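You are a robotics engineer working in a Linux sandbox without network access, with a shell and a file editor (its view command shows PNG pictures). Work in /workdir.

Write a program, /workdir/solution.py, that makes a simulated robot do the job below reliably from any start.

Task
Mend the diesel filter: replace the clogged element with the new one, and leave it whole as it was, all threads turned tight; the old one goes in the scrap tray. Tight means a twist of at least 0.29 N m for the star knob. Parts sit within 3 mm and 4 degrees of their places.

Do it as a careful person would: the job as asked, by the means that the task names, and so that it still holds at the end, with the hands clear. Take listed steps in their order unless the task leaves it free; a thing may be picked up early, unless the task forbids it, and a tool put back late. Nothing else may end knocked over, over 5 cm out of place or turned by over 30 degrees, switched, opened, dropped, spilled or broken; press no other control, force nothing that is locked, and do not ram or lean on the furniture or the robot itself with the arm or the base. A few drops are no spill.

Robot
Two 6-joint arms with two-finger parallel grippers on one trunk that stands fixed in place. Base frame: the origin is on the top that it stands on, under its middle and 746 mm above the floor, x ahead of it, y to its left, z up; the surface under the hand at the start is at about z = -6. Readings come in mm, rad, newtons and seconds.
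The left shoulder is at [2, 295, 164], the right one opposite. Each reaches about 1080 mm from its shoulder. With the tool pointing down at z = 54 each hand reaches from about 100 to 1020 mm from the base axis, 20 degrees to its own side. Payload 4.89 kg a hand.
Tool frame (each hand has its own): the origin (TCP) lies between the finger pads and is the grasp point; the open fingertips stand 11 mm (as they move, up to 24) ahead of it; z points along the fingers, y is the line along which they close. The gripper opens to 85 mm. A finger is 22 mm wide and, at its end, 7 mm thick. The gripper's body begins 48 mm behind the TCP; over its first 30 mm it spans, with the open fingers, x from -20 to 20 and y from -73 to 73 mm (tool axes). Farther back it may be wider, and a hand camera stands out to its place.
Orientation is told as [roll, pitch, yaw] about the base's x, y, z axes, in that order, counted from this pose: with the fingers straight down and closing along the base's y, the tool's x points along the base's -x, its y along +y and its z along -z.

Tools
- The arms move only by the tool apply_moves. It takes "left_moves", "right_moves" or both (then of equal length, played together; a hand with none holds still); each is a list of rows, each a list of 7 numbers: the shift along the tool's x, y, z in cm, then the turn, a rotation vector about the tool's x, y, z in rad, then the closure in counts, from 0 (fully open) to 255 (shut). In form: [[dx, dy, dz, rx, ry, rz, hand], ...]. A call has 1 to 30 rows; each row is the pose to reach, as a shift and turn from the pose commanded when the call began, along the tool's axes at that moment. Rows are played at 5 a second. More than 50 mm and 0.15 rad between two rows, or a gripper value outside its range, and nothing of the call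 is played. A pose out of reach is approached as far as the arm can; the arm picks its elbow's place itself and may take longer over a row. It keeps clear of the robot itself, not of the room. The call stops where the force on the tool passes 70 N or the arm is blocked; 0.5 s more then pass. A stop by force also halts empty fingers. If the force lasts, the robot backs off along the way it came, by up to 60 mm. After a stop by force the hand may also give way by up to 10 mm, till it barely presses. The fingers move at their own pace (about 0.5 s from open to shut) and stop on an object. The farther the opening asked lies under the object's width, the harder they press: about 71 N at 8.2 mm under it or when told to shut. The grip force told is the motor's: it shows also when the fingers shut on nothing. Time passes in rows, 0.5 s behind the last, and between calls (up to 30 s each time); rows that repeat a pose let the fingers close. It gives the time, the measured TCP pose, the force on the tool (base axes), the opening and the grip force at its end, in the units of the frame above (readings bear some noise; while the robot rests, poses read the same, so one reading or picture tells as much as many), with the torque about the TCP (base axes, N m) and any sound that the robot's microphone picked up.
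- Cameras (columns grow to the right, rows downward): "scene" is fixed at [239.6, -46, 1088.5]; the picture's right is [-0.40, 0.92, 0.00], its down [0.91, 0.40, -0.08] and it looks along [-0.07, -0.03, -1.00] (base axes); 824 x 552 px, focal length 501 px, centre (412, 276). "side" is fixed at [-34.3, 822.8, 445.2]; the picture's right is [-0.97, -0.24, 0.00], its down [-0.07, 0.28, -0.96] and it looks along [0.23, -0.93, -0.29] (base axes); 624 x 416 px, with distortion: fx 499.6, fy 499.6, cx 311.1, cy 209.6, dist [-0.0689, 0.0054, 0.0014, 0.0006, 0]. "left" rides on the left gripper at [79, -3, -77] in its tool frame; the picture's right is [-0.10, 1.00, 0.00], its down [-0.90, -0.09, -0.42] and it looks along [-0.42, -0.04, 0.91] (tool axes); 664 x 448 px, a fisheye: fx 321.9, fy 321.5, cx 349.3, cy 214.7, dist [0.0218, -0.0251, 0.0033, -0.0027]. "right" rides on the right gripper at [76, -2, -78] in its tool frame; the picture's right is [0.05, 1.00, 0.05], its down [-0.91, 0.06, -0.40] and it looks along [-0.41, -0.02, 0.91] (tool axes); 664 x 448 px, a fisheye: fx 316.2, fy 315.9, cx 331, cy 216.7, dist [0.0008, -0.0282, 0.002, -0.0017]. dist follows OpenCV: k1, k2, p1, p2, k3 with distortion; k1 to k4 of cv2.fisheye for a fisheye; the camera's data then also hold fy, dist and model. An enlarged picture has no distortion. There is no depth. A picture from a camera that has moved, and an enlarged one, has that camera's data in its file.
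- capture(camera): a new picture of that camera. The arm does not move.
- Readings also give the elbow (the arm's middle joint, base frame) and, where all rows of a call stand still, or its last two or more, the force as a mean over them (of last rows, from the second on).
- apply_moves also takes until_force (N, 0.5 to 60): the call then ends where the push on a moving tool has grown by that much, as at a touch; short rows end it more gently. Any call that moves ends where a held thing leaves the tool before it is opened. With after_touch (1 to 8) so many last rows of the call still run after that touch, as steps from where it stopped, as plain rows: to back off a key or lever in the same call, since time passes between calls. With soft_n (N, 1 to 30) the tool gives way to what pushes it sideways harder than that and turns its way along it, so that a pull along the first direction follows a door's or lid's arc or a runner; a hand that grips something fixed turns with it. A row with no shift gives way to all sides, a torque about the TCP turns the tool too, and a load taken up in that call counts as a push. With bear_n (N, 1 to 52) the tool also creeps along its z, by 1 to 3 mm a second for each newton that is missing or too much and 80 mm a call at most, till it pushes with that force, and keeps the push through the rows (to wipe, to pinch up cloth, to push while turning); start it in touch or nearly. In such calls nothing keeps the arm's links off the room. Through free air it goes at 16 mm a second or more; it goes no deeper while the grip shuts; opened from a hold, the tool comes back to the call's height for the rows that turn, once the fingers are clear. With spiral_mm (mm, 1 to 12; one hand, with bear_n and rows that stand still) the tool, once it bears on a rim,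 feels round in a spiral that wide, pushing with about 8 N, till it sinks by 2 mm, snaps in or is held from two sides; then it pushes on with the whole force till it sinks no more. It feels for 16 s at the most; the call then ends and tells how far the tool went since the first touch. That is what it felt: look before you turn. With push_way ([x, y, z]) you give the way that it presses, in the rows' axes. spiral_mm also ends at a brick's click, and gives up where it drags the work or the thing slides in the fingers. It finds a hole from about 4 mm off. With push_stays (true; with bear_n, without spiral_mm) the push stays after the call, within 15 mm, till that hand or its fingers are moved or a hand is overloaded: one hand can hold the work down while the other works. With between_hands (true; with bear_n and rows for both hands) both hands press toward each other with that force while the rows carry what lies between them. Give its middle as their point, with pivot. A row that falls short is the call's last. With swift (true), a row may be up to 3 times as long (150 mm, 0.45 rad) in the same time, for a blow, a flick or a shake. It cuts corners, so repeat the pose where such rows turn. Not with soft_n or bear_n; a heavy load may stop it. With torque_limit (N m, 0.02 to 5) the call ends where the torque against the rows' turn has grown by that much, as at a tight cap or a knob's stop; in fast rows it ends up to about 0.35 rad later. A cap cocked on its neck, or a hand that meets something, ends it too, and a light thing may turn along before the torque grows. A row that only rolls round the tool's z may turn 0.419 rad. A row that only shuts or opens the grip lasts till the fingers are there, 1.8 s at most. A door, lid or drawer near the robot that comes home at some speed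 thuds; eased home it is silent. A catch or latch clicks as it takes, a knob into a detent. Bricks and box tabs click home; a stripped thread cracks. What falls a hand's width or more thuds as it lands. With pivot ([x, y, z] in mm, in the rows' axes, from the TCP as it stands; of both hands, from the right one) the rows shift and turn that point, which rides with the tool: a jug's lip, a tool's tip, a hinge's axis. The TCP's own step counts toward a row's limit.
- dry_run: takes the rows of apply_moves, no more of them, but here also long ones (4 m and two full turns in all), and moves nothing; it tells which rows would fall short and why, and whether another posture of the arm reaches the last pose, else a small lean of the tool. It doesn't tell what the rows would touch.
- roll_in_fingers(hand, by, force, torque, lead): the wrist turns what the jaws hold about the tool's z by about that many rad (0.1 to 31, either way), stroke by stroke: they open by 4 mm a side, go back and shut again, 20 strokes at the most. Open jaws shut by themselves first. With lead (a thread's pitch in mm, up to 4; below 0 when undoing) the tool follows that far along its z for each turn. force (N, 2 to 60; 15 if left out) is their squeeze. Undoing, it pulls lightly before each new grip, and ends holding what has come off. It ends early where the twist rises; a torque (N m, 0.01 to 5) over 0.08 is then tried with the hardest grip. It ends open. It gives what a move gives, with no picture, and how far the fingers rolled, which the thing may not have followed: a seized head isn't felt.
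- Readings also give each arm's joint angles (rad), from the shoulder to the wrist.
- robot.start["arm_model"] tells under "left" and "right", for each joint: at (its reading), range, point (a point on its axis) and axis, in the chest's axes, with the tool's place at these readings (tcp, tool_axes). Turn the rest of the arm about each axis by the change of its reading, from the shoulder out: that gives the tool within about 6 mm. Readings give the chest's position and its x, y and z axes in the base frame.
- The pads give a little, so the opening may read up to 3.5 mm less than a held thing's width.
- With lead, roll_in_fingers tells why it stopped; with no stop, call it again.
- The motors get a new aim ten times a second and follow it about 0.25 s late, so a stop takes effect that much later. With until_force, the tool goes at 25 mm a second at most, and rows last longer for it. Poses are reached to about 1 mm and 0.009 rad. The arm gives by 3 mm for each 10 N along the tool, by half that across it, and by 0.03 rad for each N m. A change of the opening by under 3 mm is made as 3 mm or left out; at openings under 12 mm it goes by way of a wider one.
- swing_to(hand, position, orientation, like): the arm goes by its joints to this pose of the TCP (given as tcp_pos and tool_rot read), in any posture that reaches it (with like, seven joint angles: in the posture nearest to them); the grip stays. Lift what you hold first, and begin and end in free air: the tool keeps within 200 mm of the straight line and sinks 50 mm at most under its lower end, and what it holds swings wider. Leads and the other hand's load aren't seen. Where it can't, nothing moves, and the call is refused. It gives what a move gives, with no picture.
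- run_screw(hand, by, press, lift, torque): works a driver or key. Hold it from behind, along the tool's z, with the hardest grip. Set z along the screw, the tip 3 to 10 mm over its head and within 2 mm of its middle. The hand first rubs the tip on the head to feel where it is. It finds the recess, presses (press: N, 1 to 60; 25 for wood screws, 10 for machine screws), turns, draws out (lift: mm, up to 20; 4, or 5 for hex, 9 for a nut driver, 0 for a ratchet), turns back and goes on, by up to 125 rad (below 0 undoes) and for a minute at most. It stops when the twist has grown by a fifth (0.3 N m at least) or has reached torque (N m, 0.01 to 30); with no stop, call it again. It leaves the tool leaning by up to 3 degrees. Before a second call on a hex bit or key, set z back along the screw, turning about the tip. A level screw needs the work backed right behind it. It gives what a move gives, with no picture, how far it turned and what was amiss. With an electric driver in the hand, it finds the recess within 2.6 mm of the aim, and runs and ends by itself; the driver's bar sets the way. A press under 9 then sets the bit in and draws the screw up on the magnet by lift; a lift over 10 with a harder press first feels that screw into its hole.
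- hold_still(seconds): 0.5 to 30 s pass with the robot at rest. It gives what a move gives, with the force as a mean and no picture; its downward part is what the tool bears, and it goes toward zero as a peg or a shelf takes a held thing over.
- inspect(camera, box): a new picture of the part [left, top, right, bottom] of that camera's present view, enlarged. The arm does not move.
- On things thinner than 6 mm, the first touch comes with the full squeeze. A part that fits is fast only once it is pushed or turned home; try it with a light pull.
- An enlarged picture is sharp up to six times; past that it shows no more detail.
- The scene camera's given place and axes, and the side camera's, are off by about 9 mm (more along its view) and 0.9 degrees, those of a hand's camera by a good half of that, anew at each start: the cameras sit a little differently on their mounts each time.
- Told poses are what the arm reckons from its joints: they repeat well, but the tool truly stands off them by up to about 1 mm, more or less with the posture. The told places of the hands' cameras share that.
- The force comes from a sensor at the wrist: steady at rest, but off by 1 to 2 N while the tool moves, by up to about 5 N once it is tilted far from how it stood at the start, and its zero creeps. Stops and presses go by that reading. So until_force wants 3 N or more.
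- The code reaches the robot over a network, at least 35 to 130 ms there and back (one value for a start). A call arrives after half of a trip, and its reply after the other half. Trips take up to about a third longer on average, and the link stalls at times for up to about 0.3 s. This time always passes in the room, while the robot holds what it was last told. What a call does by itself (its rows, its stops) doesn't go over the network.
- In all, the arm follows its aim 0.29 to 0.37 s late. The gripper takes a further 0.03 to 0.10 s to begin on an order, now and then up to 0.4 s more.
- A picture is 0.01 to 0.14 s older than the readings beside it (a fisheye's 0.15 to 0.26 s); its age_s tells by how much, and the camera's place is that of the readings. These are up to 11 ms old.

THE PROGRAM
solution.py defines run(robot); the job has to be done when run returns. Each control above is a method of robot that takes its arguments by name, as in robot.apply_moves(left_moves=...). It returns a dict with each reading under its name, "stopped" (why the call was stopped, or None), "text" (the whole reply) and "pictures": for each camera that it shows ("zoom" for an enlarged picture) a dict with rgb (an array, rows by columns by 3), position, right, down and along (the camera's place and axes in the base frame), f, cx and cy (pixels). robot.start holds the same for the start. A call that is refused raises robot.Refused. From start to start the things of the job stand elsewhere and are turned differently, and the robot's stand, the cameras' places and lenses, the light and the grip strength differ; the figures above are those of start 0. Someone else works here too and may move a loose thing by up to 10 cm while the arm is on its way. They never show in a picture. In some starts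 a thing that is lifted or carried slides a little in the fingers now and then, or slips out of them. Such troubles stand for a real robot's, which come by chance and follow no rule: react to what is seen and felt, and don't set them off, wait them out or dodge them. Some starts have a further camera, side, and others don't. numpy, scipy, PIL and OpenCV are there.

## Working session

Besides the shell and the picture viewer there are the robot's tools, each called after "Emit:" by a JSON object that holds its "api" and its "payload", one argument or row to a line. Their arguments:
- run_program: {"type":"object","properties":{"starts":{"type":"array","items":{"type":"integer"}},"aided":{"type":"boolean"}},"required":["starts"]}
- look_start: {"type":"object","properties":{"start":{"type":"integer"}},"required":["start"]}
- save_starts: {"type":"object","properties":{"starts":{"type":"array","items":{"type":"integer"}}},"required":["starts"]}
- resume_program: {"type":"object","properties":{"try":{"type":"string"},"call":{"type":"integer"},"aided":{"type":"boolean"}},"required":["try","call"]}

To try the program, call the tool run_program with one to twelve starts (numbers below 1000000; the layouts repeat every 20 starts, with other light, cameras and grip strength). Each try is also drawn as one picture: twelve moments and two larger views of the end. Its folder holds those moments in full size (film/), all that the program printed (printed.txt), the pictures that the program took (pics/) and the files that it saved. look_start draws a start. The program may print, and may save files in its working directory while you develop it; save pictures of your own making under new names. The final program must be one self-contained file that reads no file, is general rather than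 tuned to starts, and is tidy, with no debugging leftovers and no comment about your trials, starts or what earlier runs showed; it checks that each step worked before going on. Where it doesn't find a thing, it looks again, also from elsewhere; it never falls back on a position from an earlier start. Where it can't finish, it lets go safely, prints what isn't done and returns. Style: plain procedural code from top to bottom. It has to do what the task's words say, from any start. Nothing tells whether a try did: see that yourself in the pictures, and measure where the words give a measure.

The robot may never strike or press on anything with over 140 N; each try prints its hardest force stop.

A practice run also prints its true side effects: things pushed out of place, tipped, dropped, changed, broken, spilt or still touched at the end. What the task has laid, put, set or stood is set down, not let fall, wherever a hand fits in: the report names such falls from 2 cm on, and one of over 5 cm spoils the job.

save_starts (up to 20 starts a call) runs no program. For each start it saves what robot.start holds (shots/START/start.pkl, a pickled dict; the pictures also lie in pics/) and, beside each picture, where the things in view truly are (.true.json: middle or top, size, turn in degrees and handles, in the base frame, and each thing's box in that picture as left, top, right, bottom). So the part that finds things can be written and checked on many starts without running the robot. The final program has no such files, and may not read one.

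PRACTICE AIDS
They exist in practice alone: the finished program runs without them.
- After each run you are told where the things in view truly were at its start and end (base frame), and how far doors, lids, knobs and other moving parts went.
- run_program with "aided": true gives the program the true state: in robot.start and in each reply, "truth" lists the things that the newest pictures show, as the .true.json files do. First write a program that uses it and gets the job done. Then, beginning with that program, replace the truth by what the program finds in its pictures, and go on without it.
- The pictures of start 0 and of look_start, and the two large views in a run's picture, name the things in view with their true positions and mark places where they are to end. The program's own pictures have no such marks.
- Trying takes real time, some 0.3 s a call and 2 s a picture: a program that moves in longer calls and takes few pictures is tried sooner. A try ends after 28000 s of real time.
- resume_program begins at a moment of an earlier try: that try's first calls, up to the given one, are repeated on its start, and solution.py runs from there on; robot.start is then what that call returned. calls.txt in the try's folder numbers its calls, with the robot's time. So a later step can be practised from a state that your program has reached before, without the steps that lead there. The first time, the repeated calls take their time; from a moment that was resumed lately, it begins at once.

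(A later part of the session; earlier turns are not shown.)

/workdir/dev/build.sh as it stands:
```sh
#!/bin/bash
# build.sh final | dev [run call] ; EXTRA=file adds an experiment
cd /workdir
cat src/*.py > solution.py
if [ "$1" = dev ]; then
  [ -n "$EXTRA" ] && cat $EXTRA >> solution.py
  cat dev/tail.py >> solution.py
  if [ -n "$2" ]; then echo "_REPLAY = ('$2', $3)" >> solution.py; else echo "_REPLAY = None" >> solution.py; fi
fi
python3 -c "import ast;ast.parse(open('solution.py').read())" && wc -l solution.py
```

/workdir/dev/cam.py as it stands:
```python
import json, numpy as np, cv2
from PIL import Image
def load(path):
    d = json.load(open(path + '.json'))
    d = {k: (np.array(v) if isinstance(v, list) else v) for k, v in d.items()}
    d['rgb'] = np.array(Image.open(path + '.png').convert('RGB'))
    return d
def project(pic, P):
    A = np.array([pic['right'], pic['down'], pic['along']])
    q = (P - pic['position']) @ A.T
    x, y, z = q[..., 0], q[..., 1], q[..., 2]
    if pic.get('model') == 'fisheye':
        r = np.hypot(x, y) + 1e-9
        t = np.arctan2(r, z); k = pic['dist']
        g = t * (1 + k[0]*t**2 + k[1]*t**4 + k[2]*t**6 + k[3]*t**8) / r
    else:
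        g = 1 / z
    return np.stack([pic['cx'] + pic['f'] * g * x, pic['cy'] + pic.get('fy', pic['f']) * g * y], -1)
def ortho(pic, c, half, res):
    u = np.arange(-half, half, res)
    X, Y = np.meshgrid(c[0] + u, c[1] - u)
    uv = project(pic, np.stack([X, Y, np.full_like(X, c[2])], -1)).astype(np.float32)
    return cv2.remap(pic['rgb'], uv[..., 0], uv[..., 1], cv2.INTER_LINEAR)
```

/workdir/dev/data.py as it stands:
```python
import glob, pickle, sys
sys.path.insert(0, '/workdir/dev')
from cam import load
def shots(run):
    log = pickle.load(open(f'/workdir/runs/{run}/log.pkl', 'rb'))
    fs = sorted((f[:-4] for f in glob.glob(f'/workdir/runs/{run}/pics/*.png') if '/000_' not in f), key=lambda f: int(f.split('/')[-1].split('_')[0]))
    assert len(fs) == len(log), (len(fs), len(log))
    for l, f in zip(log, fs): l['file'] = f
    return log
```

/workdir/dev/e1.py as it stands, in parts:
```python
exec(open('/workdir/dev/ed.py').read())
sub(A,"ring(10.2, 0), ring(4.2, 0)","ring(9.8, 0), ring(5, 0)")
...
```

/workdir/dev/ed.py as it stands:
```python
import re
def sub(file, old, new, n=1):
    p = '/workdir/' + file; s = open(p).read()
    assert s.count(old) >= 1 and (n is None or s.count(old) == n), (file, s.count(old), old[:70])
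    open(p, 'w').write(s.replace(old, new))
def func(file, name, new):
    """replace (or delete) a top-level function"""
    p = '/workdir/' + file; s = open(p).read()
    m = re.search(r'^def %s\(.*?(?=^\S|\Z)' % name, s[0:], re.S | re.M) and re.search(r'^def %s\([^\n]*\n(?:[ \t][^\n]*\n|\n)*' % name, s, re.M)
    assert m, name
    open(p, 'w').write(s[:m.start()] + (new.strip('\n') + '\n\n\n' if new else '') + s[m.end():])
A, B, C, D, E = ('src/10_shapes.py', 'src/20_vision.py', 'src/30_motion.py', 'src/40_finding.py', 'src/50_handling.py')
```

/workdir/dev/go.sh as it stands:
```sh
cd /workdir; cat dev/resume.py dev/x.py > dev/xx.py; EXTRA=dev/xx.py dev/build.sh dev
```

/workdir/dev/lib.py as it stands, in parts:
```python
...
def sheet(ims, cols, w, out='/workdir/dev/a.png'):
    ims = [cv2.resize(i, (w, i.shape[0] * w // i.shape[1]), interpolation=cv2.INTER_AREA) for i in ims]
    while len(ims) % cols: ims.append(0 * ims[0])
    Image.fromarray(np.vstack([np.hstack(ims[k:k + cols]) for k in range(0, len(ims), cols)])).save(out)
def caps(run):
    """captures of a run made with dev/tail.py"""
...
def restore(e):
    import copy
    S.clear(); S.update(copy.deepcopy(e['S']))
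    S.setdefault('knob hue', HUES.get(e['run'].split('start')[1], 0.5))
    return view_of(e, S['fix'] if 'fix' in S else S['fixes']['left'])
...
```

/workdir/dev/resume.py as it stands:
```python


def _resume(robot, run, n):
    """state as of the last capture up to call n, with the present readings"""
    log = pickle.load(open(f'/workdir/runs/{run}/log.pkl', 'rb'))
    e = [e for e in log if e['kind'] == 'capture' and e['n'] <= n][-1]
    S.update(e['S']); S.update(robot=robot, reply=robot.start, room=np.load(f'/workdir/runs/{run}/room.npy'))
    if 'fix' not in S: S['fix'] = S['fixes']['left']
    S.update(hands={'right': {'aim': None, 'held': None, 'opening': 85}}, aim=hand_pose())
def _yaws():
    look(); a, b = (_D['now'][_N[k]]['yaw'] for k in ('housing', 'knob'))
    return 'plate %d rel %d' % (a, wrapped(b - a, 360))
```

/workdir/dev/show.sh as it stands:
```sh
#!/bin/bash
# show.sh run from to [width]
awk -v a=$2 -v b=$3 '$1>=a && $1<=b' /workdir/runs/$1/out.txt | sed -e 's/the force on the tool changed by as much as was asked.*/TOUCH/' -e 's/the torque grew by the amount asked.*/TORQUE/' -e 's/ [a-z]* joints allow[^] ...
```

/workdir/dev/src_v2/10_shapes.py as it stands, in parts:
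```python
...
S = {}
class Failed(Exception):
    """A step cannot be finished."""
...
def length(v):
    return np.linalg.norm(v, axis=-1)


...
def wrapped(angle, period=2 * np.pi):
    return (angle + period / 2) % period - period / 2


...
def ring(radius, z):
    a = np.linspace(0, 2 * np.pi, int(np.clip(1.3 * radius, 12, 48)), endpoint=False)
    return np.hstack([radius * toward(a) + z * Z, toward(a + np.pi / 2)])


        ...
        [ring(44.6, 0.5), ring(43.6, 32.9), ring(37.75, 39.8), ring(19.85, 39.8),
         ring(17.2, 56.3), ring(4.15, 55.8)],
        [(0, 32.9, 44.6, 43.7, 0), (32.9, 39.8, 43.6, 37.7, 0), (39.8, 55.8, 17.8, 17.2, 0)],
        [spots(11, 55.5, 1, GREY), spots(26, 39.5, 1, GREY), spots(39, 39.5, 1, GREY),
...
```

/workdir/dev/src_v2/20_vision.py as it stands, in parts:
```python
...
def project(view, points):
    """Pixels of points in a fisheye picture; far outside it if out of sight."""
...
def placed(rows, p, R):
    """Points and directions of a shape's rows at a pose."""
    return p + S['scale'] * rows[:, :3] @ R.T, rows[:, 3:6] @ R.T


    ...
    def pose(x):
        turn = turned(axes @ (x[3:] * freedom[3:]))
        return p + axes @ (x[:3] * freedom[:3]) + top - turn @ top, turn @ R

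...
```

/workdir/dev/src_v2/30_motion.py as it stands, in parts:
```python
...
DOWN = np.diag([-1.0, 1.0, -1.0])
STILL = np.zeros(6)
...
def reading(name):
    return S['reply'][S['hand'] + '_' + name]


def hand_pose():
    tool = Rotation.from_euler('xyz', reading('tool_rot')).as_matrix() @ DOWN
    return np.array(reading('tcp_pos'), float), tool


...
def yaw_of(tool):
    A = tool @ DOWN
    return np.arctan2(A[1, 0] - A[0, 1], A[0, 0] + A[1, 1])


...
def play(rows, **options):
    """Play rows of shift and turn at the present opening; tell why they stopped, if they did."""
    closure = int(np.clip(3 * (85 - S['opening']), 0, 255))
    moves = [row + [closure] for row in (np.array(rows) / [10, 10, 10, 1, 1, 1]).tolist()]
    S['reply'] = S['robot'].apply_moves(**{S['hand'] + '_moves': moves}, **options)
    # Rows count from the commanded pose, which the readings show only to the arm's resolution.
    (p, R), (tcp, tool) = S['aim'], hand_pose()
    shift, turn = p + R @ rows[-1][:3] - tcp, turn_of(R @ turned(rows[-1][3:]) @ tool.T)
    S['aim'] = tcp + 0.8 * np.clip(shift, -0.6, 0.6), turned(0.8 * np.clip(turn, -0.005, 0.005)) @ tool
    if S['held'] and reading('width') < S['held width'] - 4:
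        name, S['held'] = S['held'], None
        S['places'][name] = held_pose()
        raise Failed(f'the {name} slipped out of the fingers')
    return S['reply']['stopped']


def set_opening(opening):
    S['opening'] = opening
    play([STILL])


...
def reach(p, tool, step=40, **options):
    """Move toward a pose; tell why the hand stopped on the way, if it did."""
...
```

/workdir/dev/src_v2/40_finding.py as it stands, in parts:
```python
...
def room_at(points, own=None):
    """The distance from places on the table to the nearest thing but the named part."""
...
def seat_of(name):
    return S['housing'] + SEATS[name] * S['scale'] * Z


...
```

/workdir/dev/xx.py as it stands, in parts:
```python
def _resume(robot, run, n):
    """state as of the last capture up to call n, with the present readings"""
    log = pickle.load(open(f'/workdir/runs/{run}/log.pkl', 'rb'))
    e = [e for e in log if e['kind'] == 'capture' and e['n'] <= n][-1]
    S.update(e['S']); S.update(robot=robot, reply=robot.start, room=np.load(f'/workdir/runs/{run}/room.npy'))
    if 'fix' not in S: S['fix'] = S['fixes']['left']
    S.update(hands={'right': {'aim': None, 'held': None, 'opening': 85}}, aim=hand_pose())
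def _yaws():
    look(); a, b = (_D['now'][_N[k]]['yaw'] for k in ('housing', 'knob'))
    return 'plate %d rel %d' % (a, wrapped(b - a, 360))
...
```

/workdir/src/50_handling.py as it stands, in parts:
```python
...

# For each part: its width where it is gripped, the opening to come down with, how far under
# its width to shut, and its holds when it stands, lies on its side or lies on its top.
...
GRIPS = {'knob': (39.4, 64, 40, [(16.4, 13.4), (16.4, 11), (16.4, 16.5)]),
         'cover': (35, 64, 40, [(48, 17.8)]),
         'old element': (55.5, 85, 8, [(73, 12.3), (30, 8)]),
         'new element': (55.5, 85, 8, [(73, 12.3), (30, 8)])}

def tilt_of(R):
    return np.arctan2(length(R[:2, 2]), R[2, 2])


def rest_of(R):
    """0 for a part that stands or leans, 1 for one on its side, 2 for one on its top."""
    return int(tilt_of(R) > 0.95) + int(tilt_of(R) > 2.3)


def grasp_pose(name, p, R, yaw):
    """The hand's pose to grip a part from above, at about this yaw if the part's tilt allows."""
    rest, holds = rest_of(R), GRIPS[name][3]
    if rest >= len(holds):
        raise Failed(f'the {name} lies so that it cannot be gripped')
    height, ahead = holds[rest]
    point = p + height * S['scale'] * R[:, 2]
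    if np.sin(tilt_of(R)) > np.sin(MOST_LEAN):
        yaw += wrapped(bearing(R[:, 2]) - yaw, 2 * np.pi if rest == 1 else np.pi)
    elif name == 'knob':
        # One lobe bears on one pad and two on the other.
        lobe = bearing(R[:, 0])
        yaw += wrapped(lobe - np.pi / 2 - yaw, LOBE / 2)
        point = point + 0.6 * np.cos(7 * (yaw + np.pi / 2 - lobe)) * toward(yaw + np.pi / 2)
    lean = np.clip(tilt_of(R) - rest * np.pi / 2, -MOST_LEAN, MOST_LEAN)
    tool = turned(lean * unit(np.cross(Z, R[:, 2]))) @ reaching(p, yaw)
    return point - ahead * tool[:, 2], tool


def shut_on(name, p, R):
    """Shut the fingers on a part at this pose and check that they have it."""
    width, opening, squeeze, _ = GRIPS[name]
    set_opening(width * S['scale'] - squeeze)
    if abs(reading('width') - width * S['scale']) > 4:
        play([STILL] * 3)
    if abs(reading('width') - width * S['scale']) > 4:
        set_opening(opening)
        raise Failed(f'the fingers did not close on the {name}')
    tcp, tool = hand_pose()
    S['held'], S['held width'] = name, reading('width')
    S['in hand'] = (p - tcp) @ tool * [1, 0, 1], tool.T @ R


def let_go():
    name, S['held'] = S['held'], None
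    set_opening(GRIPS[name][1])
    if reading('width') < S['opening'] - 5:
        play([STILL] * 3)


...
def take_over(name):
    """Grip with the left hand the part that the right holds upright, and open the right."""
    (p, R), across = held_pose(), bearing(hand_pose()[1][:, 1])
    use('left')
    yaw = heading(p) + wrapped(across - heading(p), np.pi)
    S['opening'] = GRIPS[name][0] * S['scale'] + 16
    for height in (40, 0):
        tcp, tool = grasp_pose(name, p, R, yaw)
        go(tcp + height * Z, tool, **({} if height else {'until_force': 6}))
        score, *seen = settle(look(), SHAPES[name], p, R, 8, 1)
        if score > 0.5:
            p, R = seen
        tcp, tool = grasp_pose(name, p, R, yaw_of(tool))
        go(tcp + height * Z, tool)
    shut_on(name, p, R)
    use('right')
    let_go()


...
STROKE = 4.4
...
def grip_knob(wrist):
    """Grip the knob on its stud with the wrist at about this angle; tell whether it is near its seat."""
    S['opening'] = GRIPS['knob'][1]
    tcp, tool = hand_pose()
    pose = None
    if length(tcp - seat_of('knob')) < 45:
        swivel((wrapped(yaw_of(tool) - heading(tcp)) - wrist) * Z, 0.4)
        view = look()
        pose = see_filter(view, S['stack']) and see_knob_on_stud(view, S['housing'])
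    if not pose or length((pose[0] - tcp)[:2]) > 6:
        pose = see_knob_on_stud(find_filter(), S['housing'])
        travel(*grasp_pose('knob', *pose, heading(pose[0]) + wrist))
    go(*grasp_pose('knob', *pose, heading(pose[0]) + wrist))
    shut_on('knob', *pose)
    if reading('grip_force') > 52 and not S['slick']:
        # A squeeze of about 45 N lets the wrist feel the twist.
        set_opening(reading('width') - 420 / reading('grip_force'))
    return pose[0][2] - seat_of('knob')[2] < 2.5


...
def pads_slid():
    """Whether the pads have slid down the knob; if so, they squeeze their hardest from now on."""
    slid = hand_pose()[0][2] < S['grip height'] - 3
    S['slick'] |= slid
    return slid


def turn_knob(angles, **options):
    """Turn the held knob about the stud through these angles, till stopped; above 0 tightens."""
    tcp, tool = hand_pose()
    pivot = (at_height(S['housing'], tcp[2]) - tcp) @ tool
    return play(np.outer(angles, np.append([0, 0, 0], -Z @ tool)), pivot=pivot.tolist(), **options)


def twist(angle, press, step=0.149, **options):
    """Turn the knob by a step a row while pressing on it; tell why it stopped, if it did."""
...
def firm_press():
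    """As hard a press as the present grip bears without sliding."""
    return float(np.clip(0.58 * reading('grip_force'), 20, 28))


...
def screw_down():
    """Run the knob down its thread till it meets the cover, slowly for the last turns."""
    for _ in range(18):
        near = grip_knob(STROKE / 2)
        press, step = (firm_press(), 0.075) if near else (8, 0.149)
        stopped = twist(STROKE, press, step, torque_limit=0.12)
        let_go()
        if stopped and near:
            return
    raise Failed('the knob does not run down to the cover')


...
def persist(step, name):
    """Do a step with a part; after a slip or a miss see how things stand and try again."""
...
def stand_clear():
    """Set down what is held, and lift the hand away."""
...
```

View /workdir/runs/035_start73/film.png

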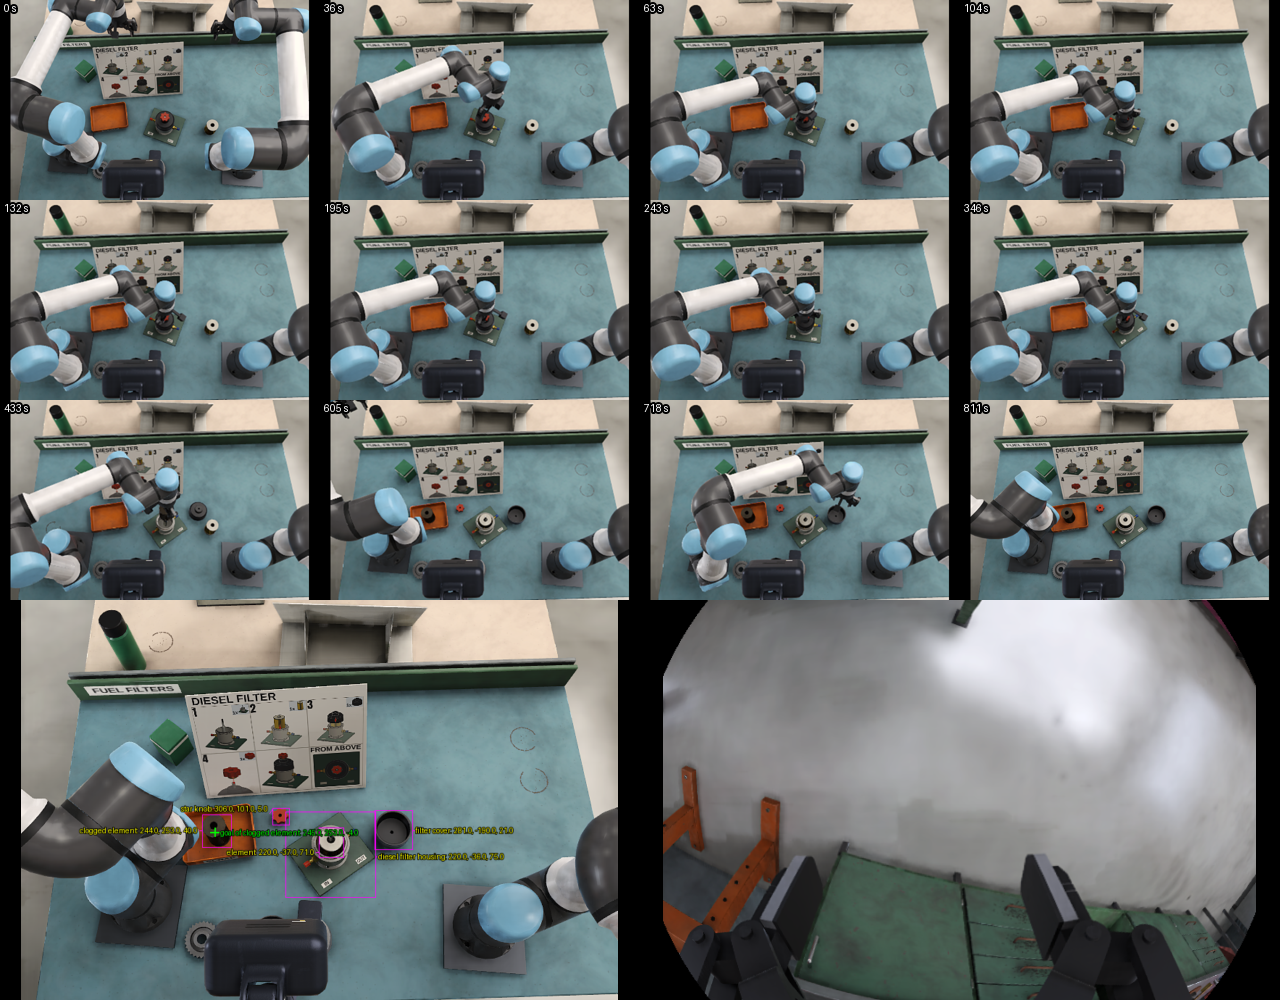

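```bash
cd /workdir && dev/show.sh 035_start73 93 172 135 | grep -v "search\|see_filter\|grip_knob"
```

```text
 93 180 = see_knob_on_stud gap 5.7 true 145.0 plate -107.0 knob 146.0
 93 180 = see_knob_on_stud gap 5.7 true 145.0 plate -107.0 knob 146.0
 94 180 . 2 [219.9,-32.7,175.6] [0.0,0.0,3.119] F [0.4,0.4,0.1] Tz 0.0 w 64.5 0.0 
 95 181 . 1 [220.0,-32.2,175.8] [-0.002,0.002,3.119] F [1.0,0.7,-0.5] Tz 0.02 w 40.8 79.5 
 96 184 . 1 [220.0,-32.2,175.8] [-0.002,0.002,3.121] F [0.3,1.0,0.8] Tz 0.01 w 40.8 35.2 
 97 184 . 4 {'bear_n': 8} [220.0,-32.2,175.8] [-0.002,0.002,3.121] F [-0.9,4.9,7.5] Tz 0.0 w 40.8 34.7 
 98 186 . 30 {'bear_n': 8} [220.4,-32.9,176.4] [-0.005,0.003,1.236] F [2.8,1.9,7.1] Tz -0.04 w 40.5 35.4 
 99 193 . 5 {'bear_n': 1} [220.4,-33.0,176.5] [-0.004,0.001,1.237] F [3.6,0.1,-0.7] Tz 0.02 w 40.5 34.7 
100 195 . 6 {'uf': 4} [220.4,-33.0,176.5] [-0.002,0.003,1.237] F [0.2,0.0,-0.8] Tz 0.01 w 40.5 34.6 row 4: TOUCH
101 196 . 1 [219.4,-33.2,176.6] [-0.002,0.003,1.237] F [-0.3,0.1,-0.4] Tz -0.01 w 64.5 0.1 
102 197 . 11 [219.4,-33.2,176.4] [0.01,0.0,3.137] F [-0.3,-0.4,-0.6] Tz -0.01 w 64.5 0.0 
103 200 = see_knob_on_stud gap 6.7 true 146.0 plate -107.0 knob 37.0
103 200 = see_knob_on_stud gap 6.7 true 146.0 plate -107.0 knob 37.0
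104 200 . 2 [219.3,-33.2,176.3] [0.002,-0.002,3.019] F [-0.1,0.4,-0.6] Tz 0.0 w 64.5 0.1 
105 202 . 1 [219.2,-32.9,177.3] [0.0,-0.004,3.019] F [0.5,3.2,-0.7] Tz 0.0 w 40.5 79.6 
106 204 . 1 [219.2,-33.0,177.3] [0.002,-0.004,3.019] F [0.7,1.2,-0.7] Tz 0.02 w 40.8 34.4 
107 206 . 4 {'bear_n': 8} [219.3,-33.0,177.3] [0.003,-0.004,3.019] F [-0.8,3.2,6.7] Tz 0.03 w 40.5 35.0 
108 207 . 30 {'bear_n': 8} [220.5,-33.2,177.8] [-0.002,-0.011,1.134] F [1.6,-0.6,8.4] Tz -0.04 w 40.5 34.1 
109 214 . 5 {'bear_n': 1} [220.1,-33.1,178.0] [-0.005,-0.007,1.136] F [2.5,-2.2,1.2] Tz -0.01 w 40.5 34.8 
110 216 . 6 {'uf': 4} [220.3,-32.9,181.8] [-0.003,-0.007,1.136] F [0.2,-0.1,-0.7] Tz 0.0 w 40.5 34.2 row 6: TOUCH
111 218 . 1 [220.3,-32.9,181.5] [-0.003,-0.007,1.136] F [-0.3,0.2,-0.5] Tz 0.0 w 64.5 0.0 
112 219 . 11 [220.3,-33.0,181.4] [-0.005,0.006,3.136] F [-0.4,0.7,-0.6] Tz -0.01 w 64.5 0.1 
113 222 = see_knob_on_stud gap 7.5 true 147.0 plate -107.0 knob -73.0
113 222 = see_knob_on_stud gap 7.5 true 147.0 plate -107.0 knob -73.0
114 222 . 3 [220.3,-33.0,177.6] [0.0,0.0,-2.933] F [0.8,1.4,-0.6] Tz 0.02 w 64.5 0.0 
115 224 . 1 [220.5,-33.3,178.3] [0.002,0.002,-2.934] F [0.0,-1.6,2.6] Tz -0.01 w 40.5 79.4 
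116 225 . 1 [220.5,-33.4,178.2] [-0.002,0.003,-2.932] F [0.1,1.3,-0.3] Tz 0.0 w 40.5 34.9 
117 228 . 4 {'bear_n': 8} [220.4,-33.5,178.2] [-0.005,0.003,-2.932] F [-1.2,2.9,7.6] Tz 0.02 w 40.5 35.2 
118 230 . 30 {'bear_n': 8} [220.1,-34.9,162.1] [-0.005,0.007,1.456] F [4.5,-1.3,4.5] Tz -0.29 w 40.0 27.8 
119 236 . 5 {'bear_n': 1} [220.1,-34.8,162.1] [-0.003,0.007,1.459] F [4.0,-1.5,2.3] Tz -0.24 w 40.0 27.7 
120 238 . 1 [220.1,-34.8,162.1] [-0.003,0.007,1.459] F [0.3,0.9,-0.4] Tz 0.0 w 64.5 0.1 
121 240 . 12 [219.1,-33.6,161.0] [0.012,0.002,3.141] F [0.2,1.3,0.3] Tz 0.02 w 64.5 0.2 
122 243 = see_knob_on_stud gap 7.8 true 147.0 plate -93.0 knob -57.0
122 243 = see_knob_on_stud gap 7.8 true 147.0 plate -93.0 knob -57.0
123 243 . 2 [219.2,-35.3,177.7] [0.004,0.0,-3.096] F [0.3,0.4,-0.6] Tz -0.01 w 64.5 0.0 
124 244 . 1 [219.2,-34.8,177.7] [0.002,-0.002,-3.096] F [0.3,5.0,1.2] Tz -0.02 w 40.5 79.4 
125 247 . 4 {'bear_n': 8} [219.2,-35.0,177.7] [0.005,-0.002,-3.096] F [0.2,4.6,8.1] Tz 0.02 w 40.5 79.6 
126 248 . 30 {'bear_n': 8} [218.9,-36.4,173.5] [0.002,-0.006,1.281] F [0.0,0.4,5.5] Tz -0.84 w 40.0 79.7 
127 255 . 5 {'bear_n': 1} [218.9,-36.0,173.5] [0.002,-0.005,1.286] F [0.6,1.3,-0.3] Tz -0.46 w 40.0 80.2 
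128 257 . 1 [218.9,-36.0,173.5] [0.002,-0.006,1.304] F [1.0,0.7,-0.9] Tz 0.01 w 64.5 0.0 
129 258 . 12 [218.8,-36.0,173.1] [-0.01,-0.004,3.136] F [0.4,0.6,-0.5] Tz 0.01 w 64.5 0.1 
130 261 = see_knob_on_stud gap 8.2 true 147.0 plate 127.0 knob 163.0
130 261 = see_knob_on_stud gap 8.2 true 147.0 plate 127.0 knob 163.0
131 261 . 3 [220.3,-35.7,178.2] [0.0,-0.001,2.999] F [0.1,1.0,-1.1] Tz -0.01 w 64.5 0.0 
132 263 . 1 [220.2,-36.4,178.8] [0.002,0.002,2.998] F [0.1,-1.9,2.2] Tz 0.01 w 40.5 79.9 
133 265 . 4 {'bear_n': 8} [220.2,-36.4,178.8] [-0.002,0.003,2.999] F [-1.8,-2.9,8.5] Tz 0.01 w 40.5 79.3 
134 266 . 30 {'bear_n': 8} [220.1,-35.8,174.7] [0.005,0.007,1.094] F [-0.5,1.1,6.5] Tz -0.84 w 40.0 74.3 
135 273 . 5 {'bear_n': 1} [219.9,-35.7,174.7] [0.006,0.005,1.1] F [0.2,1.2,-0.1] Tz -0.65 w 40.0 74.6 
136 275 . 1 [219.9,-35.8,174.7] [0.005,0.005,1.117] F [-0.8,0.1,-0.4] Tz 0.0 w 64.5 0.0 
137 276 . 11 [220.3,-35.8,174.4] [0.003,-0.005,3.131] F [0.0,1.1,-0.6] Tz 0.0 w 64.5 0.1 
138 279 = see_knob_on_stud gap 8.0 true 147.0 plate -13.0 knob 23.0
138 279 = see_knob_on_stud gap 8.0 true 147.0 plate -13.0 knob 23.0
139 279 . 2 [219.2,-35.0,177.9] [0.004,0.004,-3.046] F [0.4,0.7,-0.2] Tz 0.0 w 64.5 0.1 
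140 281 . 1 [219.4,-35.6,178.3] [0.005,0.004,-3.046] F [0.6,-2.7,-0.1] Tz -0.01 w 40.5 79.2 
141 283 . 4 {'bear_n': 8} [219.4,-35.6,178.3] [0.009,0.002,-3.045] F [-0.7,0.9,8.0] Tz 0.01 w 40.5 79.6 
142 284 . 30 {'bear_n': 8} [219.0,-35.1,173.7] [0.012,0.0,1.328] F [-0.2,0.1,6.0] Tz -0.82 w 40.0 73.5 
143 291 . 5 {'bear_n': 1} [219.0,-35.1,173.8] [0.014,-0.002,1.334] F [0.1,2.4,0.0] Tz -0.59 w 40.5 74.8 
144 293 . 1 [219.0,-35.1,173.7] [0.014,-0.001,1.351] F [0.5,1.2,0.5] Tz 0.0 w 64.5 0.0 
145 294 . 12 [219.3,-34.7,173.3] [-0.009,-0.007,3.136] F [-0.3,1.0,-0.5] Tz -0.01 w 64.5 0.0 
146 297 = see_knob_on_stud gap 8.0 true 147.0 plate -155.0 knob -119.0
146 297 = see_knob_on_stud gap 8.0 true 147.0 plate -155.0 knob -119.0
147 297 . 3 [217.9,-34.8,178.5] [-0.002,0.003,3.0] F [0.2,0.6,0.1] Tz -0.02 w 64.5 0.1 
148 299 . 1 [218.0,-34.4,178.7] [-0.004,0.003,3.002] F [0.7,3.1,0.0] Tz -0.01 w 40.5 79.7 
149 301 . 4 {'bear_n': 8} [218.0,-34.5,178.8] [-0.002,0.002,3.002] F [-1.3,6.8,8.1] Tz -0.01 w 40.5 79.8 
150 302 . 30 {'bear_n': 8} [219.1,-35.8,174.4] [-0.007,0.003,1.094] F [0.2,-0.1,8.4] Tz -0.92 w 40.5 79.1 
151 309 . 5 {'bear_n': 1} [219.1,-35.3,174.4] [-0.005,0.005,1.105] F [0.5,-2.1,0.1] Tz -0.56 w 40.5 79.6 
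152 311 . 1 [218.8,-35.1,173.9] [0.0,-0.001,1.122] F [-0.6,0.0,0.2] Tz 0.01 w 64.5 0.0 
153 312 . 11 [218.7,-35.1,173.6] [0.005,-0.006,3.133] F [0.6,-0.1,-1.0] Tz -0.01 w 64.5 0.1 
154 315 = see_knob_on_stud gap 8.0 true 147.0 plate 63.0 knob 99.0
154 315 = see_knob_on_stud gap 8.0 true 147.0 plate 63.0 knob 99.0
155 315 . 2 [220.3,-36.8,178.0] [0.0,0.002,-3.063] F [-0.4,1.1,-0.9] Tz -0.01 w 64.5 0.1 
156 316 . 1 [220.2,-36.0,178.2] [-0.005,0.002,-3.063] F [-0.4,5.6,0.6] Tz -0.02 w 40.5 79.4 
157 318 . 4 {'bear_n': 8} [220.2,-36.0,178.2] [-0.002,0.0,-3.063] F [-1.1,7.4,7.5] Tz 0.0 w 40.5 79.8 
158 319 . 30 {'bear_n': 8} [220.4,-37.4,178.2] [-0.005,-0.005,1.314] F [-1.4,1.2,7.2] Tz -0.77 w 40.0 79.9 
159 326 . 5 {'bear_n': 1} [220.3,-36.8,178.0] [-0.005,-0.005,1.323] F [-0.6,0.9,2.8] Tz -0.48 w 40.0 79.6 
160 328 . 5 {'uf': 4} [220.4,-36.8,178.1] [-0.005,-0.005,1.334] F [-0.4,0.1,-0.9] Tz 0.0 w 40.0 79.7 row 3: TOUCH
161 329 . 1 [220.4,-36.8,178.0] [-0.005,-0.005,1.334] F [-0.3,0.1,-0.6] Tz 0.0 w 64.8 0.0 
162 330 . 12 [220.3,-36.9,177.8] [0.0,0.004,3.142] F [-0.2,0.4,0.1] Tz 0.0 w 64.8 0.1 
163 334 = see_knob_on_stud gap 6.9 true 147.0 plate -51.0 knob -14.0
163 334 = see_knob_on_stud gap 6.9 true 147.0 plate -51.0 knob -14.0
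164 334 . 2 [219.6,-36.0,176.4] [0.002,-0.005,3.047] F [0.0,0.5,-0.3] Tz 0.0 w 64.8 0.1 
165 335 . 1 [219.7,-35.7,176.4] [-0.005,-0.005,3.047] F [-0.2,4.7,0.4] Tz 0.0 w 40.5 79.1 
166 337 . 4 {'bear_n': 8} [219.8,-35.7,176.4] [-0.003,-0.007,3.048] F [-1.0,6.8,7.9] Tz -0.01 w 40.5 79.6 
167 339 . 30 {'bear_n': 8} [220.4,-36.0,176.5] [-0.009,-0.011,1.157] F [4.2,7.0,7.2] Tz -0.04 w 40.5 79.6 
168 346 . 5 {'bear_n': 1} [220.2,-36.0,176.6] [-0.011,-0.011,1.159] F [4.2,5.4,2.0] Tz -0.01 w 40.5 79.3 
169 347 . 5 {'uf': 4} [220.2,-36.4,180.7] [-0.009,-0.009,1.159] F [1.9,3.8,-2.0] Tz -0.01 w 40.5 79.1 
169 349 > lift_off
170 349 . 2 {'uf': 10} [219.0,-37.1,218.7] [-0.008,-0.004,1.157] F [0.4,0.9,-0.7] Tz -0.01 w 40.5 79.6 
170 352 > lay_aside
170 352 = free_spot [305. 100. -6.91]
171 352 . 15 [346.3,72.6,228.3] [-0.005,-0.002,-0.569] F [-0.3,0.9,-0.4] Tz 0.01 w 40.5 78.9 
172 355 = is_bare True
172 355 > set_down
```

```bash
cd /workdir && cat > dev/x.py <<'EOF'


def _pull():
    tcp, tool = hand_pose()
    st = reach(tcp + 6 * Z, tool, step=1.5, until_force=4)
    print('pull', bool(st), 'rose %.1f' % (hand_pose()[0][2] - tcp[2]), reading('force'))
    if hand_pose()[0][2] - tcp[2] > 1: reach(tcp, tool, step=1.5, until_force=4)
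def _tw(a, press, **k):
    y = yaw_of(hand_pose()[1]); z = hand_pose()[0][2]
    st = twist(a, press, **k) if press else turn_knob(np.linspace(0, a, int(abs(a) / 0.149) + 2)[1:], **k)
    print('twist', a, press, bool(st), 'turned %.2f dz %.1f' % (-wrapped(yaw_of(hand_pose()[1]) - y), hand_pose()[0][2] - z), reading('wrist_torque')[2])
def run(robot):
    _resume(robot, '035_start73', 112)
    grip_knob(-2.2); _pull()
    _tw(-1.0, 0, torque_limit=0.15); _pull()
    _tw(-1.5, 8, torque_limit=0.15); _pull()
    _tw(-1.5, 8, torque_limit=0.15); _pull()
    _tw(-0.5, 0, torque_limit=0.15); _pull()
    let_go(); print(_yaws())
    grip_knob(2.2); _tw(4.4, 8, torque_limit=0.15); _pull()
    _tw(-2.2, 8, torque_limit=0.15); _pull()
    _tw(-2.2, 8, torque_limit=0.15); _pull()
    let_go(); print(_yaws())
    grip_knob(-2.2)
    _tw(-2.2, 8, torque_limit=0.15); _pull()
    _tw(-2.2, 8, torque_limit=0.15); _pull()
    let_go(); print(_yaws())
EOF
dev/go.sh
```

```text
1630 solution.py
```

Emit:
{"api": "resume_program", "payload": {
  "try": "035_start73",
  "call": 112,
  "aided": true
}}

```text
start 73: the program ran to its end; ended at 310 s after 55 calls; force stops 0; side effects: the hand isn't clear of df knob; picture: runs/036_start73/film.png
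truly, at the start (base frame, mm): diesel filter housing middle [218.0, -34.0, 75.0], turned -107.0 degrees; element middle [219.0, -264.0, 36.0], turned -7.0 degrees; filter cover middle [218.0, -34.0, 110.0], turned -107.0 degrees; star knob middle [219.0, -33.0, 152.0], turned 82.0 degrees; scrap top [245.0, 253.0, -4.0], turned -77.0 degrees; leaflet middle [473.0, 105.0, 126.0], turned -82.0 degrees; diesel element carton middle [483.0, 408.0, 39.0], turned 145.0 degrees
truly, at the end (base frame, mm): diesel filter housing middle [219.0, -34.0, 75.0], turned -101.0 degrees; element middle [219.0, -264.0, 36.0], turned -7.0 degrees; filter cover middle [219.0, -34.0, 110.0], turned -101.0 degrees; star knob middle [220.0, -33.0, 159.0], turned 43.0 degrees; scrap top [245.0, 253.0, -4.0], turned -77.0 degrees; leaflet middle [473.0, 105.0, 126.0], turned -82.0 degrees; scrap tray middle [245.0, 253.0, 10.0], turned -77.0 degrees; timing gear middle [-20.0, 255.0, 5.0], turned -117.0 degrees
pull True rose 0.0 [-0.3, 1.1, -0.2]
twist -1.0 0 True turned -0.10 dz -0.3 0.02
pull True rose 0.0 [0.2, 1.5, -0.3]
twist -1.5 8 True turned -0.15 dz -0.7 0.02
pull True rose 0.0 [0.3, 1.0, -0.5]
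twist -1.5 8 True turned -0.17 dz -0.9 0.03
pull True rose 0.0 [0.1, 0.4, 0.2]
twist -0.5 0 True turned -0.16 dz 0.0 0.01
pull True rose 0.0 [0.7, 1.1, -0.5]
plate -101 rel 30
twist 4.4 8 False turned -1.88 dz -0.5 0.02
pull True rose 0.0 [0.4, 0.7, -0.4]
twist -2.2 8 False turned -2.20 dz 0.2 -0.01
pull True rose 0.0 [-0.7, 4.7, -0.2]
twist -2.2 8 False turned -2.20 dz 0.6 0.02
pull True rose 0.1 [-0.8, 5.1, 0.1]
plate -101 rel 25
twist -2.2 8 False turned -2.19 dz 0.0 0.01
pull False rose 5.2 [0.0, 0.5, -0.4]
twist -2.2 8 True turned -0.10 dz -0.9 0.02
pull True rose 0.0 [0.0, 0.5, -0.3]
plate -101 rel 144
calls 55 cpu 1
```

```bash
cd /workdir && cat > dev/t20.py <<'EOF'
exec(open('/workdir/dev/lib.py').read())
L = [e for e in caps('035_start73') if e['n'] in (253, 256, 270, 296)]
ims = []
for e in L:
    v = restore(e)
    t = e['truth']['filter cover']; print(t, S['scale'])
    p = np.array([*t['centre'][:2], S['table'] + 55.8 * S['scale']])
    c = project(v, p - 20 * Z)
    im = cv2.resize(v['picture']['rgb'], None, fx=4, fy=4, interpolation=cv2.INTER_CUBIC)
    im = (255 * (im / 255.) ** 0.55).astype(np.uint8)
    for r, z, col in ((44.6, 0, (0, 255, 0)), (41, 0, (255, 0, 0)), (41, 33, (255, 255, 0)), (4, 33, (0, 255, 255))):
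        for u in project(v, placed(ring(r, z), p, DOWN)[0]):
            cv2.circle(im, tuple(int(x) for x in np.rint(u * 4 + 1.5)), 2, col, -1)
    s = int(4 * 62 * v['focal'][0] / length(p - v['eye']))
    im = cv2.getRectSubPix(im, (2 * s, 2 * s), tuple(4 * c))
    ims.append(im)
sheet(ims, 2, 600)
EOF
timeout 100 python3 dev/t20.py
```

```text
{'name': 'filter cover', 'centre': [281.0, -190.0, 21.0], 'size': [91.0, 91.0, 58.0], 'yaw': 13.0, 'tilt': 180, 'foot_top_z': [-8.0, 50.0]} 1.032120890386335
{'name': 'filter cover', 'centre': [281.0, -190.0, 21.0], 'size': [91.0, 91.0, 58.0], 'yaw': 13.0, 'tilt': 180, 'foot_top_z': [-8.0, 50.0]} 1.032120890386335
{'name': 'filter cover', 'centre': [281.0, -190.0, 21.0], 'size': [91.0, 91.0, 58.0], 'yaw': 13.0, 'tilt': 180, 'foot_top_z': [-8.0, 50.0]} 1.032120890386335
{'name': 'filter cover', 'centre': [281.0, -190.0, 21.0], 'size': [91.0, 91.0, 58.0], 'yaw': 13.0, 'tilt': 180, 'foot_top_z': [-8.0, 50.0]} 1.032120890386335
```

View /workdir/dev/a.png

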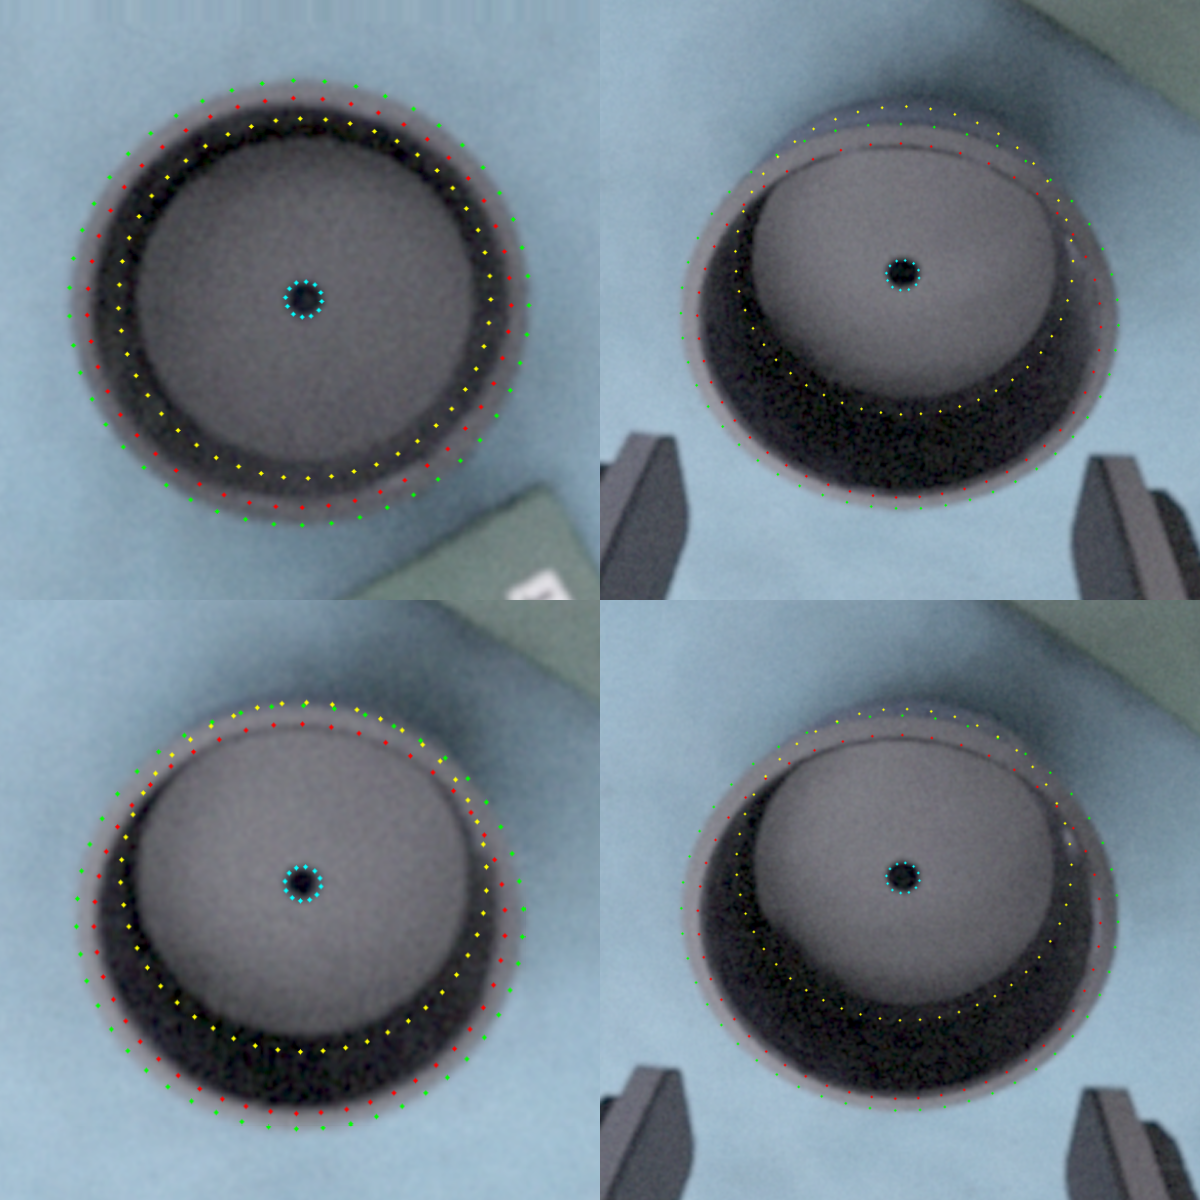

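```bash
cd /workdir && cat > /tmp/e.py <<'EOF'
exec(open('/workdir/dev/ed.py').read())
sub(A, """         ring(17.2, 56.3), ring(4.15, 55.8)],
        [(0, 32.9, 44.6, 43.7, 0), """, """         ring(17.2, 56.3), ring(4.15, 55.8), ring(40.1, 0), ring(37, 32.9), ring(3.6, 32.9)],
        [(0, 32.9, 44.6, 43.7, 37.2), """)
s = open(E).read()
a, b = s.index('# For each part: its width'), s.index('def tilt_of')
s = s[:a] + '''# The opening with which the fingers come down round each part.
OPENINGS = {'knob': 64, 'cover': 64, 'old element': 85, 'new element': 85}

# Each part's holds when it stands, lies on its side or lies on its top. A hold is the width and
# height of the place gripped, its distance from the part's axis, and how far it is ahead of the TCP.
HOLDS = {'knob': [(39.4, 16.4, 0, 13.4), (39.4, 16.4, 0, 11), (39.4, 16.4, 0, 16.5)],
         'cover': [(35, 48, 0, 17.8), (35, 56, 0, 14), (4.5, 8, 42.3, 14)],
         'old element': [(55.5, 73, 0, 12.3), (55.5, 30, 0, 8)],
         'new element': [(55.5, 73, 0, 12.3), (55.5, 30, 0, 8)]}


''' + s[b:]
s = s.replace("GRIPS[name][1]", "OPENINGS[name]").replace("GRIPS['knob'][1]", "OPENINGS['knob']").replace("GRIPS[name][0] * S['scale'] + 16", "HOLDS[name][0][0] * S['scale'] + 16")
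open(E, 'w').write(s)
sub(E, """    rest, holds = rest_of(R), GRIPS[name][3]
    if rest >= len(holds):
        raise Failed(f'the {name} lies so that it cannot be gripped')
    height, ahead = holds[rest]
""", """    rest = rest_of(R)
    _, height, aside, ahead = HOLDS[name][rest]
""")
sub(E, """    return point - ahead * tool[:, 2], tool
""", """    sides = np.outer([-1, 1], aside * S['scale'] * tool[:, 1])
    return point + sides[room_at(point + 2 * sides, name).argmax()] - ahead * tool[:, 2], tool
""")
func(E, 'shut_on', '''
def shut_on(name, p, R):
    """Shut the fingers on a part at this pose and check that they have it."""
    width, _, aside, _ = S['scale'] * np.array(HOLDS[name][rest_of(R)])
    set_opening(width - 8 if 'element' in name else 0)
    if abs(reading('width') - width) > 4:
        play([STILL] * 3)
    if abs(reading('width') - width) > 4:
        set_opening(OPENINGS[name])
        raise Failed(f'the fingers did not close on the {name}')
    tcp, tool = hand_pose()
    x, y, z = (p - tcp) @ tool
    S['held'], S['held width'] = name, reading('width')
    S['in hand'] = np.array([x, np.sign(y) * aside, z]), tool.T @ R
''')
sub(C, "reading('width') < S['held width'] - 4:", "reading('width') < max(S['held width'] - 4, S['held width'] / 2):")
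sub(E, '''tell whether it is near its seat."""''', '''give its height over its seat."""''')
sub(E, "    return pose[0][2] - seat_of('knob')[2] < 2.5\n", "    return pose[0][2] - seat_of('knob')[2]\n")
sub(E, "        near = grip_knob(STROKE / 2)\n", "        near = grip_knob(STROKE / 2) < 2.5\n")
func(E, 'unscrew', '''
def comes_free():
    """Pull lightly on the held knob; tell whether it comes up."""
    tcp, tool = hand_pose()
    reach(tcp + 6 * Z, tool, step=1.5, until_force=4)
    return hand_pose()[0][2] - tcp[2] > 2


def unscrew():
    """Undo the knob stroke by stroke, till a light pull lifts it."""
    for stroke in range(20):
        gap = grip_knob(-STROKE / 2)
        if stroke == 0 and gap < 2.5:
            twist(-STROKE, firm_press())
        elif twist(-STROKE, 8, torque_limit=0.15) and gap > 5:
            # A knob that has dropped back onto the end of its thread binds till it is run on again.
            let_go()
            grip_knob(STROKE / 2)
            twist(STROKE, 8, torque_limit=0.15)
        if not pads_slid() and comes_free():
            return
        let_go()
    raise Failed('the knob does not come off its thread')
''')
EOF
python3 /tmp/e.py; grep -n GRIPS src/*.py; cat > dev/t21.py <<'EOF'
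import pickle, glob, numpy as np
for run in sorted(glob.glob('runs/03[145]*')):
    log = pickle.load(open(run + '/log.pkl', 'rb'))
    out = []
    txt = {int(l.split()[0]): l for l in open(run + '/out.txt') if " . " in l}
    for a, b in zip(log, log[1:]):
        if 'unscrew' in b['label'] and "'until_force': 4}" in txt.get(b['n'], '') and b['kind'] == 'apply_moves':
            out.append('%.1f%s' % (b['reply']['left_tcp_pos'][2] - a['reply']['left_tcp_pos'][2], '' if b['reply']['stopped'] else '*'))
    print(run[5:], ' '.join(out))
EOF
timeout 100 python3 dev/t21.py
cat > dev/x.py <<'EOF'


def run(robot):
    _resume(robot, '035_start73', 253)
    persist(fit, 'cover')
    stand_clear()
EOF
dev/go.sh
```

```text
031_start64 0.0 0.0 0.0 0.0 0.0 0.0 0.0 0.0 0.0 5.2*
031_start65 0.1 0.0 0.0 0.0 0.0 5.1*
031_start66 0.1 0.0 0.0 0.1 0.0 0.0 0.0 0.0 0.0 0.0 4.8*
031_start68 -0.3 0.1 0.0 0.0 0.0 0.0 0.0 4.3*
031_start69 -0.1 0.0 0.0 0.0 0.0 0.0 0.0 0.0 0.0 1.8 0.2 4.9*
031_start70 0.0 0.0 0.0 -0.1 -0.1 0.0 5.3*
034_start68 -0.2 0.0 0.1 0.0 0.0 0.0 0.0 5.3*
034_start70 0.0 0.0 0.1 0.0 0.0 0.0 6.1*
034_start71 0.0 0.0 0.0 0.0 0.1 0.0 0.0 5.4*
034_start72 0.0 0.0 0.0 0.0 0.0 0.0 0.0 5.5*
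034_start73 0.0 0.0 0.1 0.0 0.0 0.1 0.0 5.2*
034_start74 0.0 -0.1 0.0 0.0 0.0 0.0 0.0 0.0 4.7*
034_start75 0.0 0.0 0.0 0.0 0.0 5.1*
034_start76 0.0 0.0 0.0 0.0 0.0 6.1* 5.6*
035_start73 0.1 0.0 0.0 0.0 0.0 0.0 0.0 3.8 0.1 4.1*
035_start76 0.0 0.0 0.0 0.0 0.0 6.0*
035_start77 0.3 0.0 0.0 0.0 0.0 0.0 0.0 2.3 5.0*
035_start78 0.1 0.0 0.0 0.0 0.0 5.1*
035_start79 -0.1 -0.2 0.1 -0.1 0.2 5.6*
035_start80 0.0 0.0 0.0 0.0 0.0 5.8*
035_start81 0.0 0.0 0.0 0.1 0.0 0.0 0.0 5.9*
035_start82 0.1 0.0 0.1 0.0 0.0 0.0 6.0*
1623 solution.py
```

Emit:
{"api": "resume_program", "payload": {
  "try": "035_start73",
  "call": 252,
  "aided": true
}}

```text
start 73: the program ran to its end; ended at 728 s after 70 calls; force stops 0; side effects: none; picture: runs/037_start73/film.png
truly, at the start (base frame, mm): diesel filter housing middle [218.0, -34.0, 75.0], turned -107.0 degrees; element middle [219.0, -264.0, 36.0], turned -7.0 degrees; filter cover middle [218.0, -34.0, 110.0], turned -107.0 degrees; star knob middle [219.0, -33.0, 152.0], turned 82.0 degrees; scrap top [245.0, 253.0, -4.0], turned -77.0 degrees; leaflet middle [473.0, 105.0, 126.0], turned -82.0 degrees; diesel element carton middle [483.0, 408.0, 39.0], turned 145.0 degrees
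truly, at the end (base frame, mm): diesel filter housing middle [220.0, -36.0, 75.0], turned -51.0 degrees; element middle [220.0, -36.0, 71.0], turned 39.0 degrees; filter cover middle [220.0, -36.0, 110.0], turned -64.0 degrees; star knob middle [306.0, 101.0, 5.0], turned 47.0 degrees; clogged element middle [244.0, 253.0, 40.0], turned 73.0 degrees; scrap top [245.0, 253.0, -4.0], turned -77.0 degrees; leaflet middle [473.0, 105.0, 126.0], turned -82.0 degrees; scrap tray middle [245.0, 253.0, 10.0], turned -77.0 degrees
Trying again: the hand did not get to [ 398. -337.  370.]: out of reach.
calls 70 cpu 52
```

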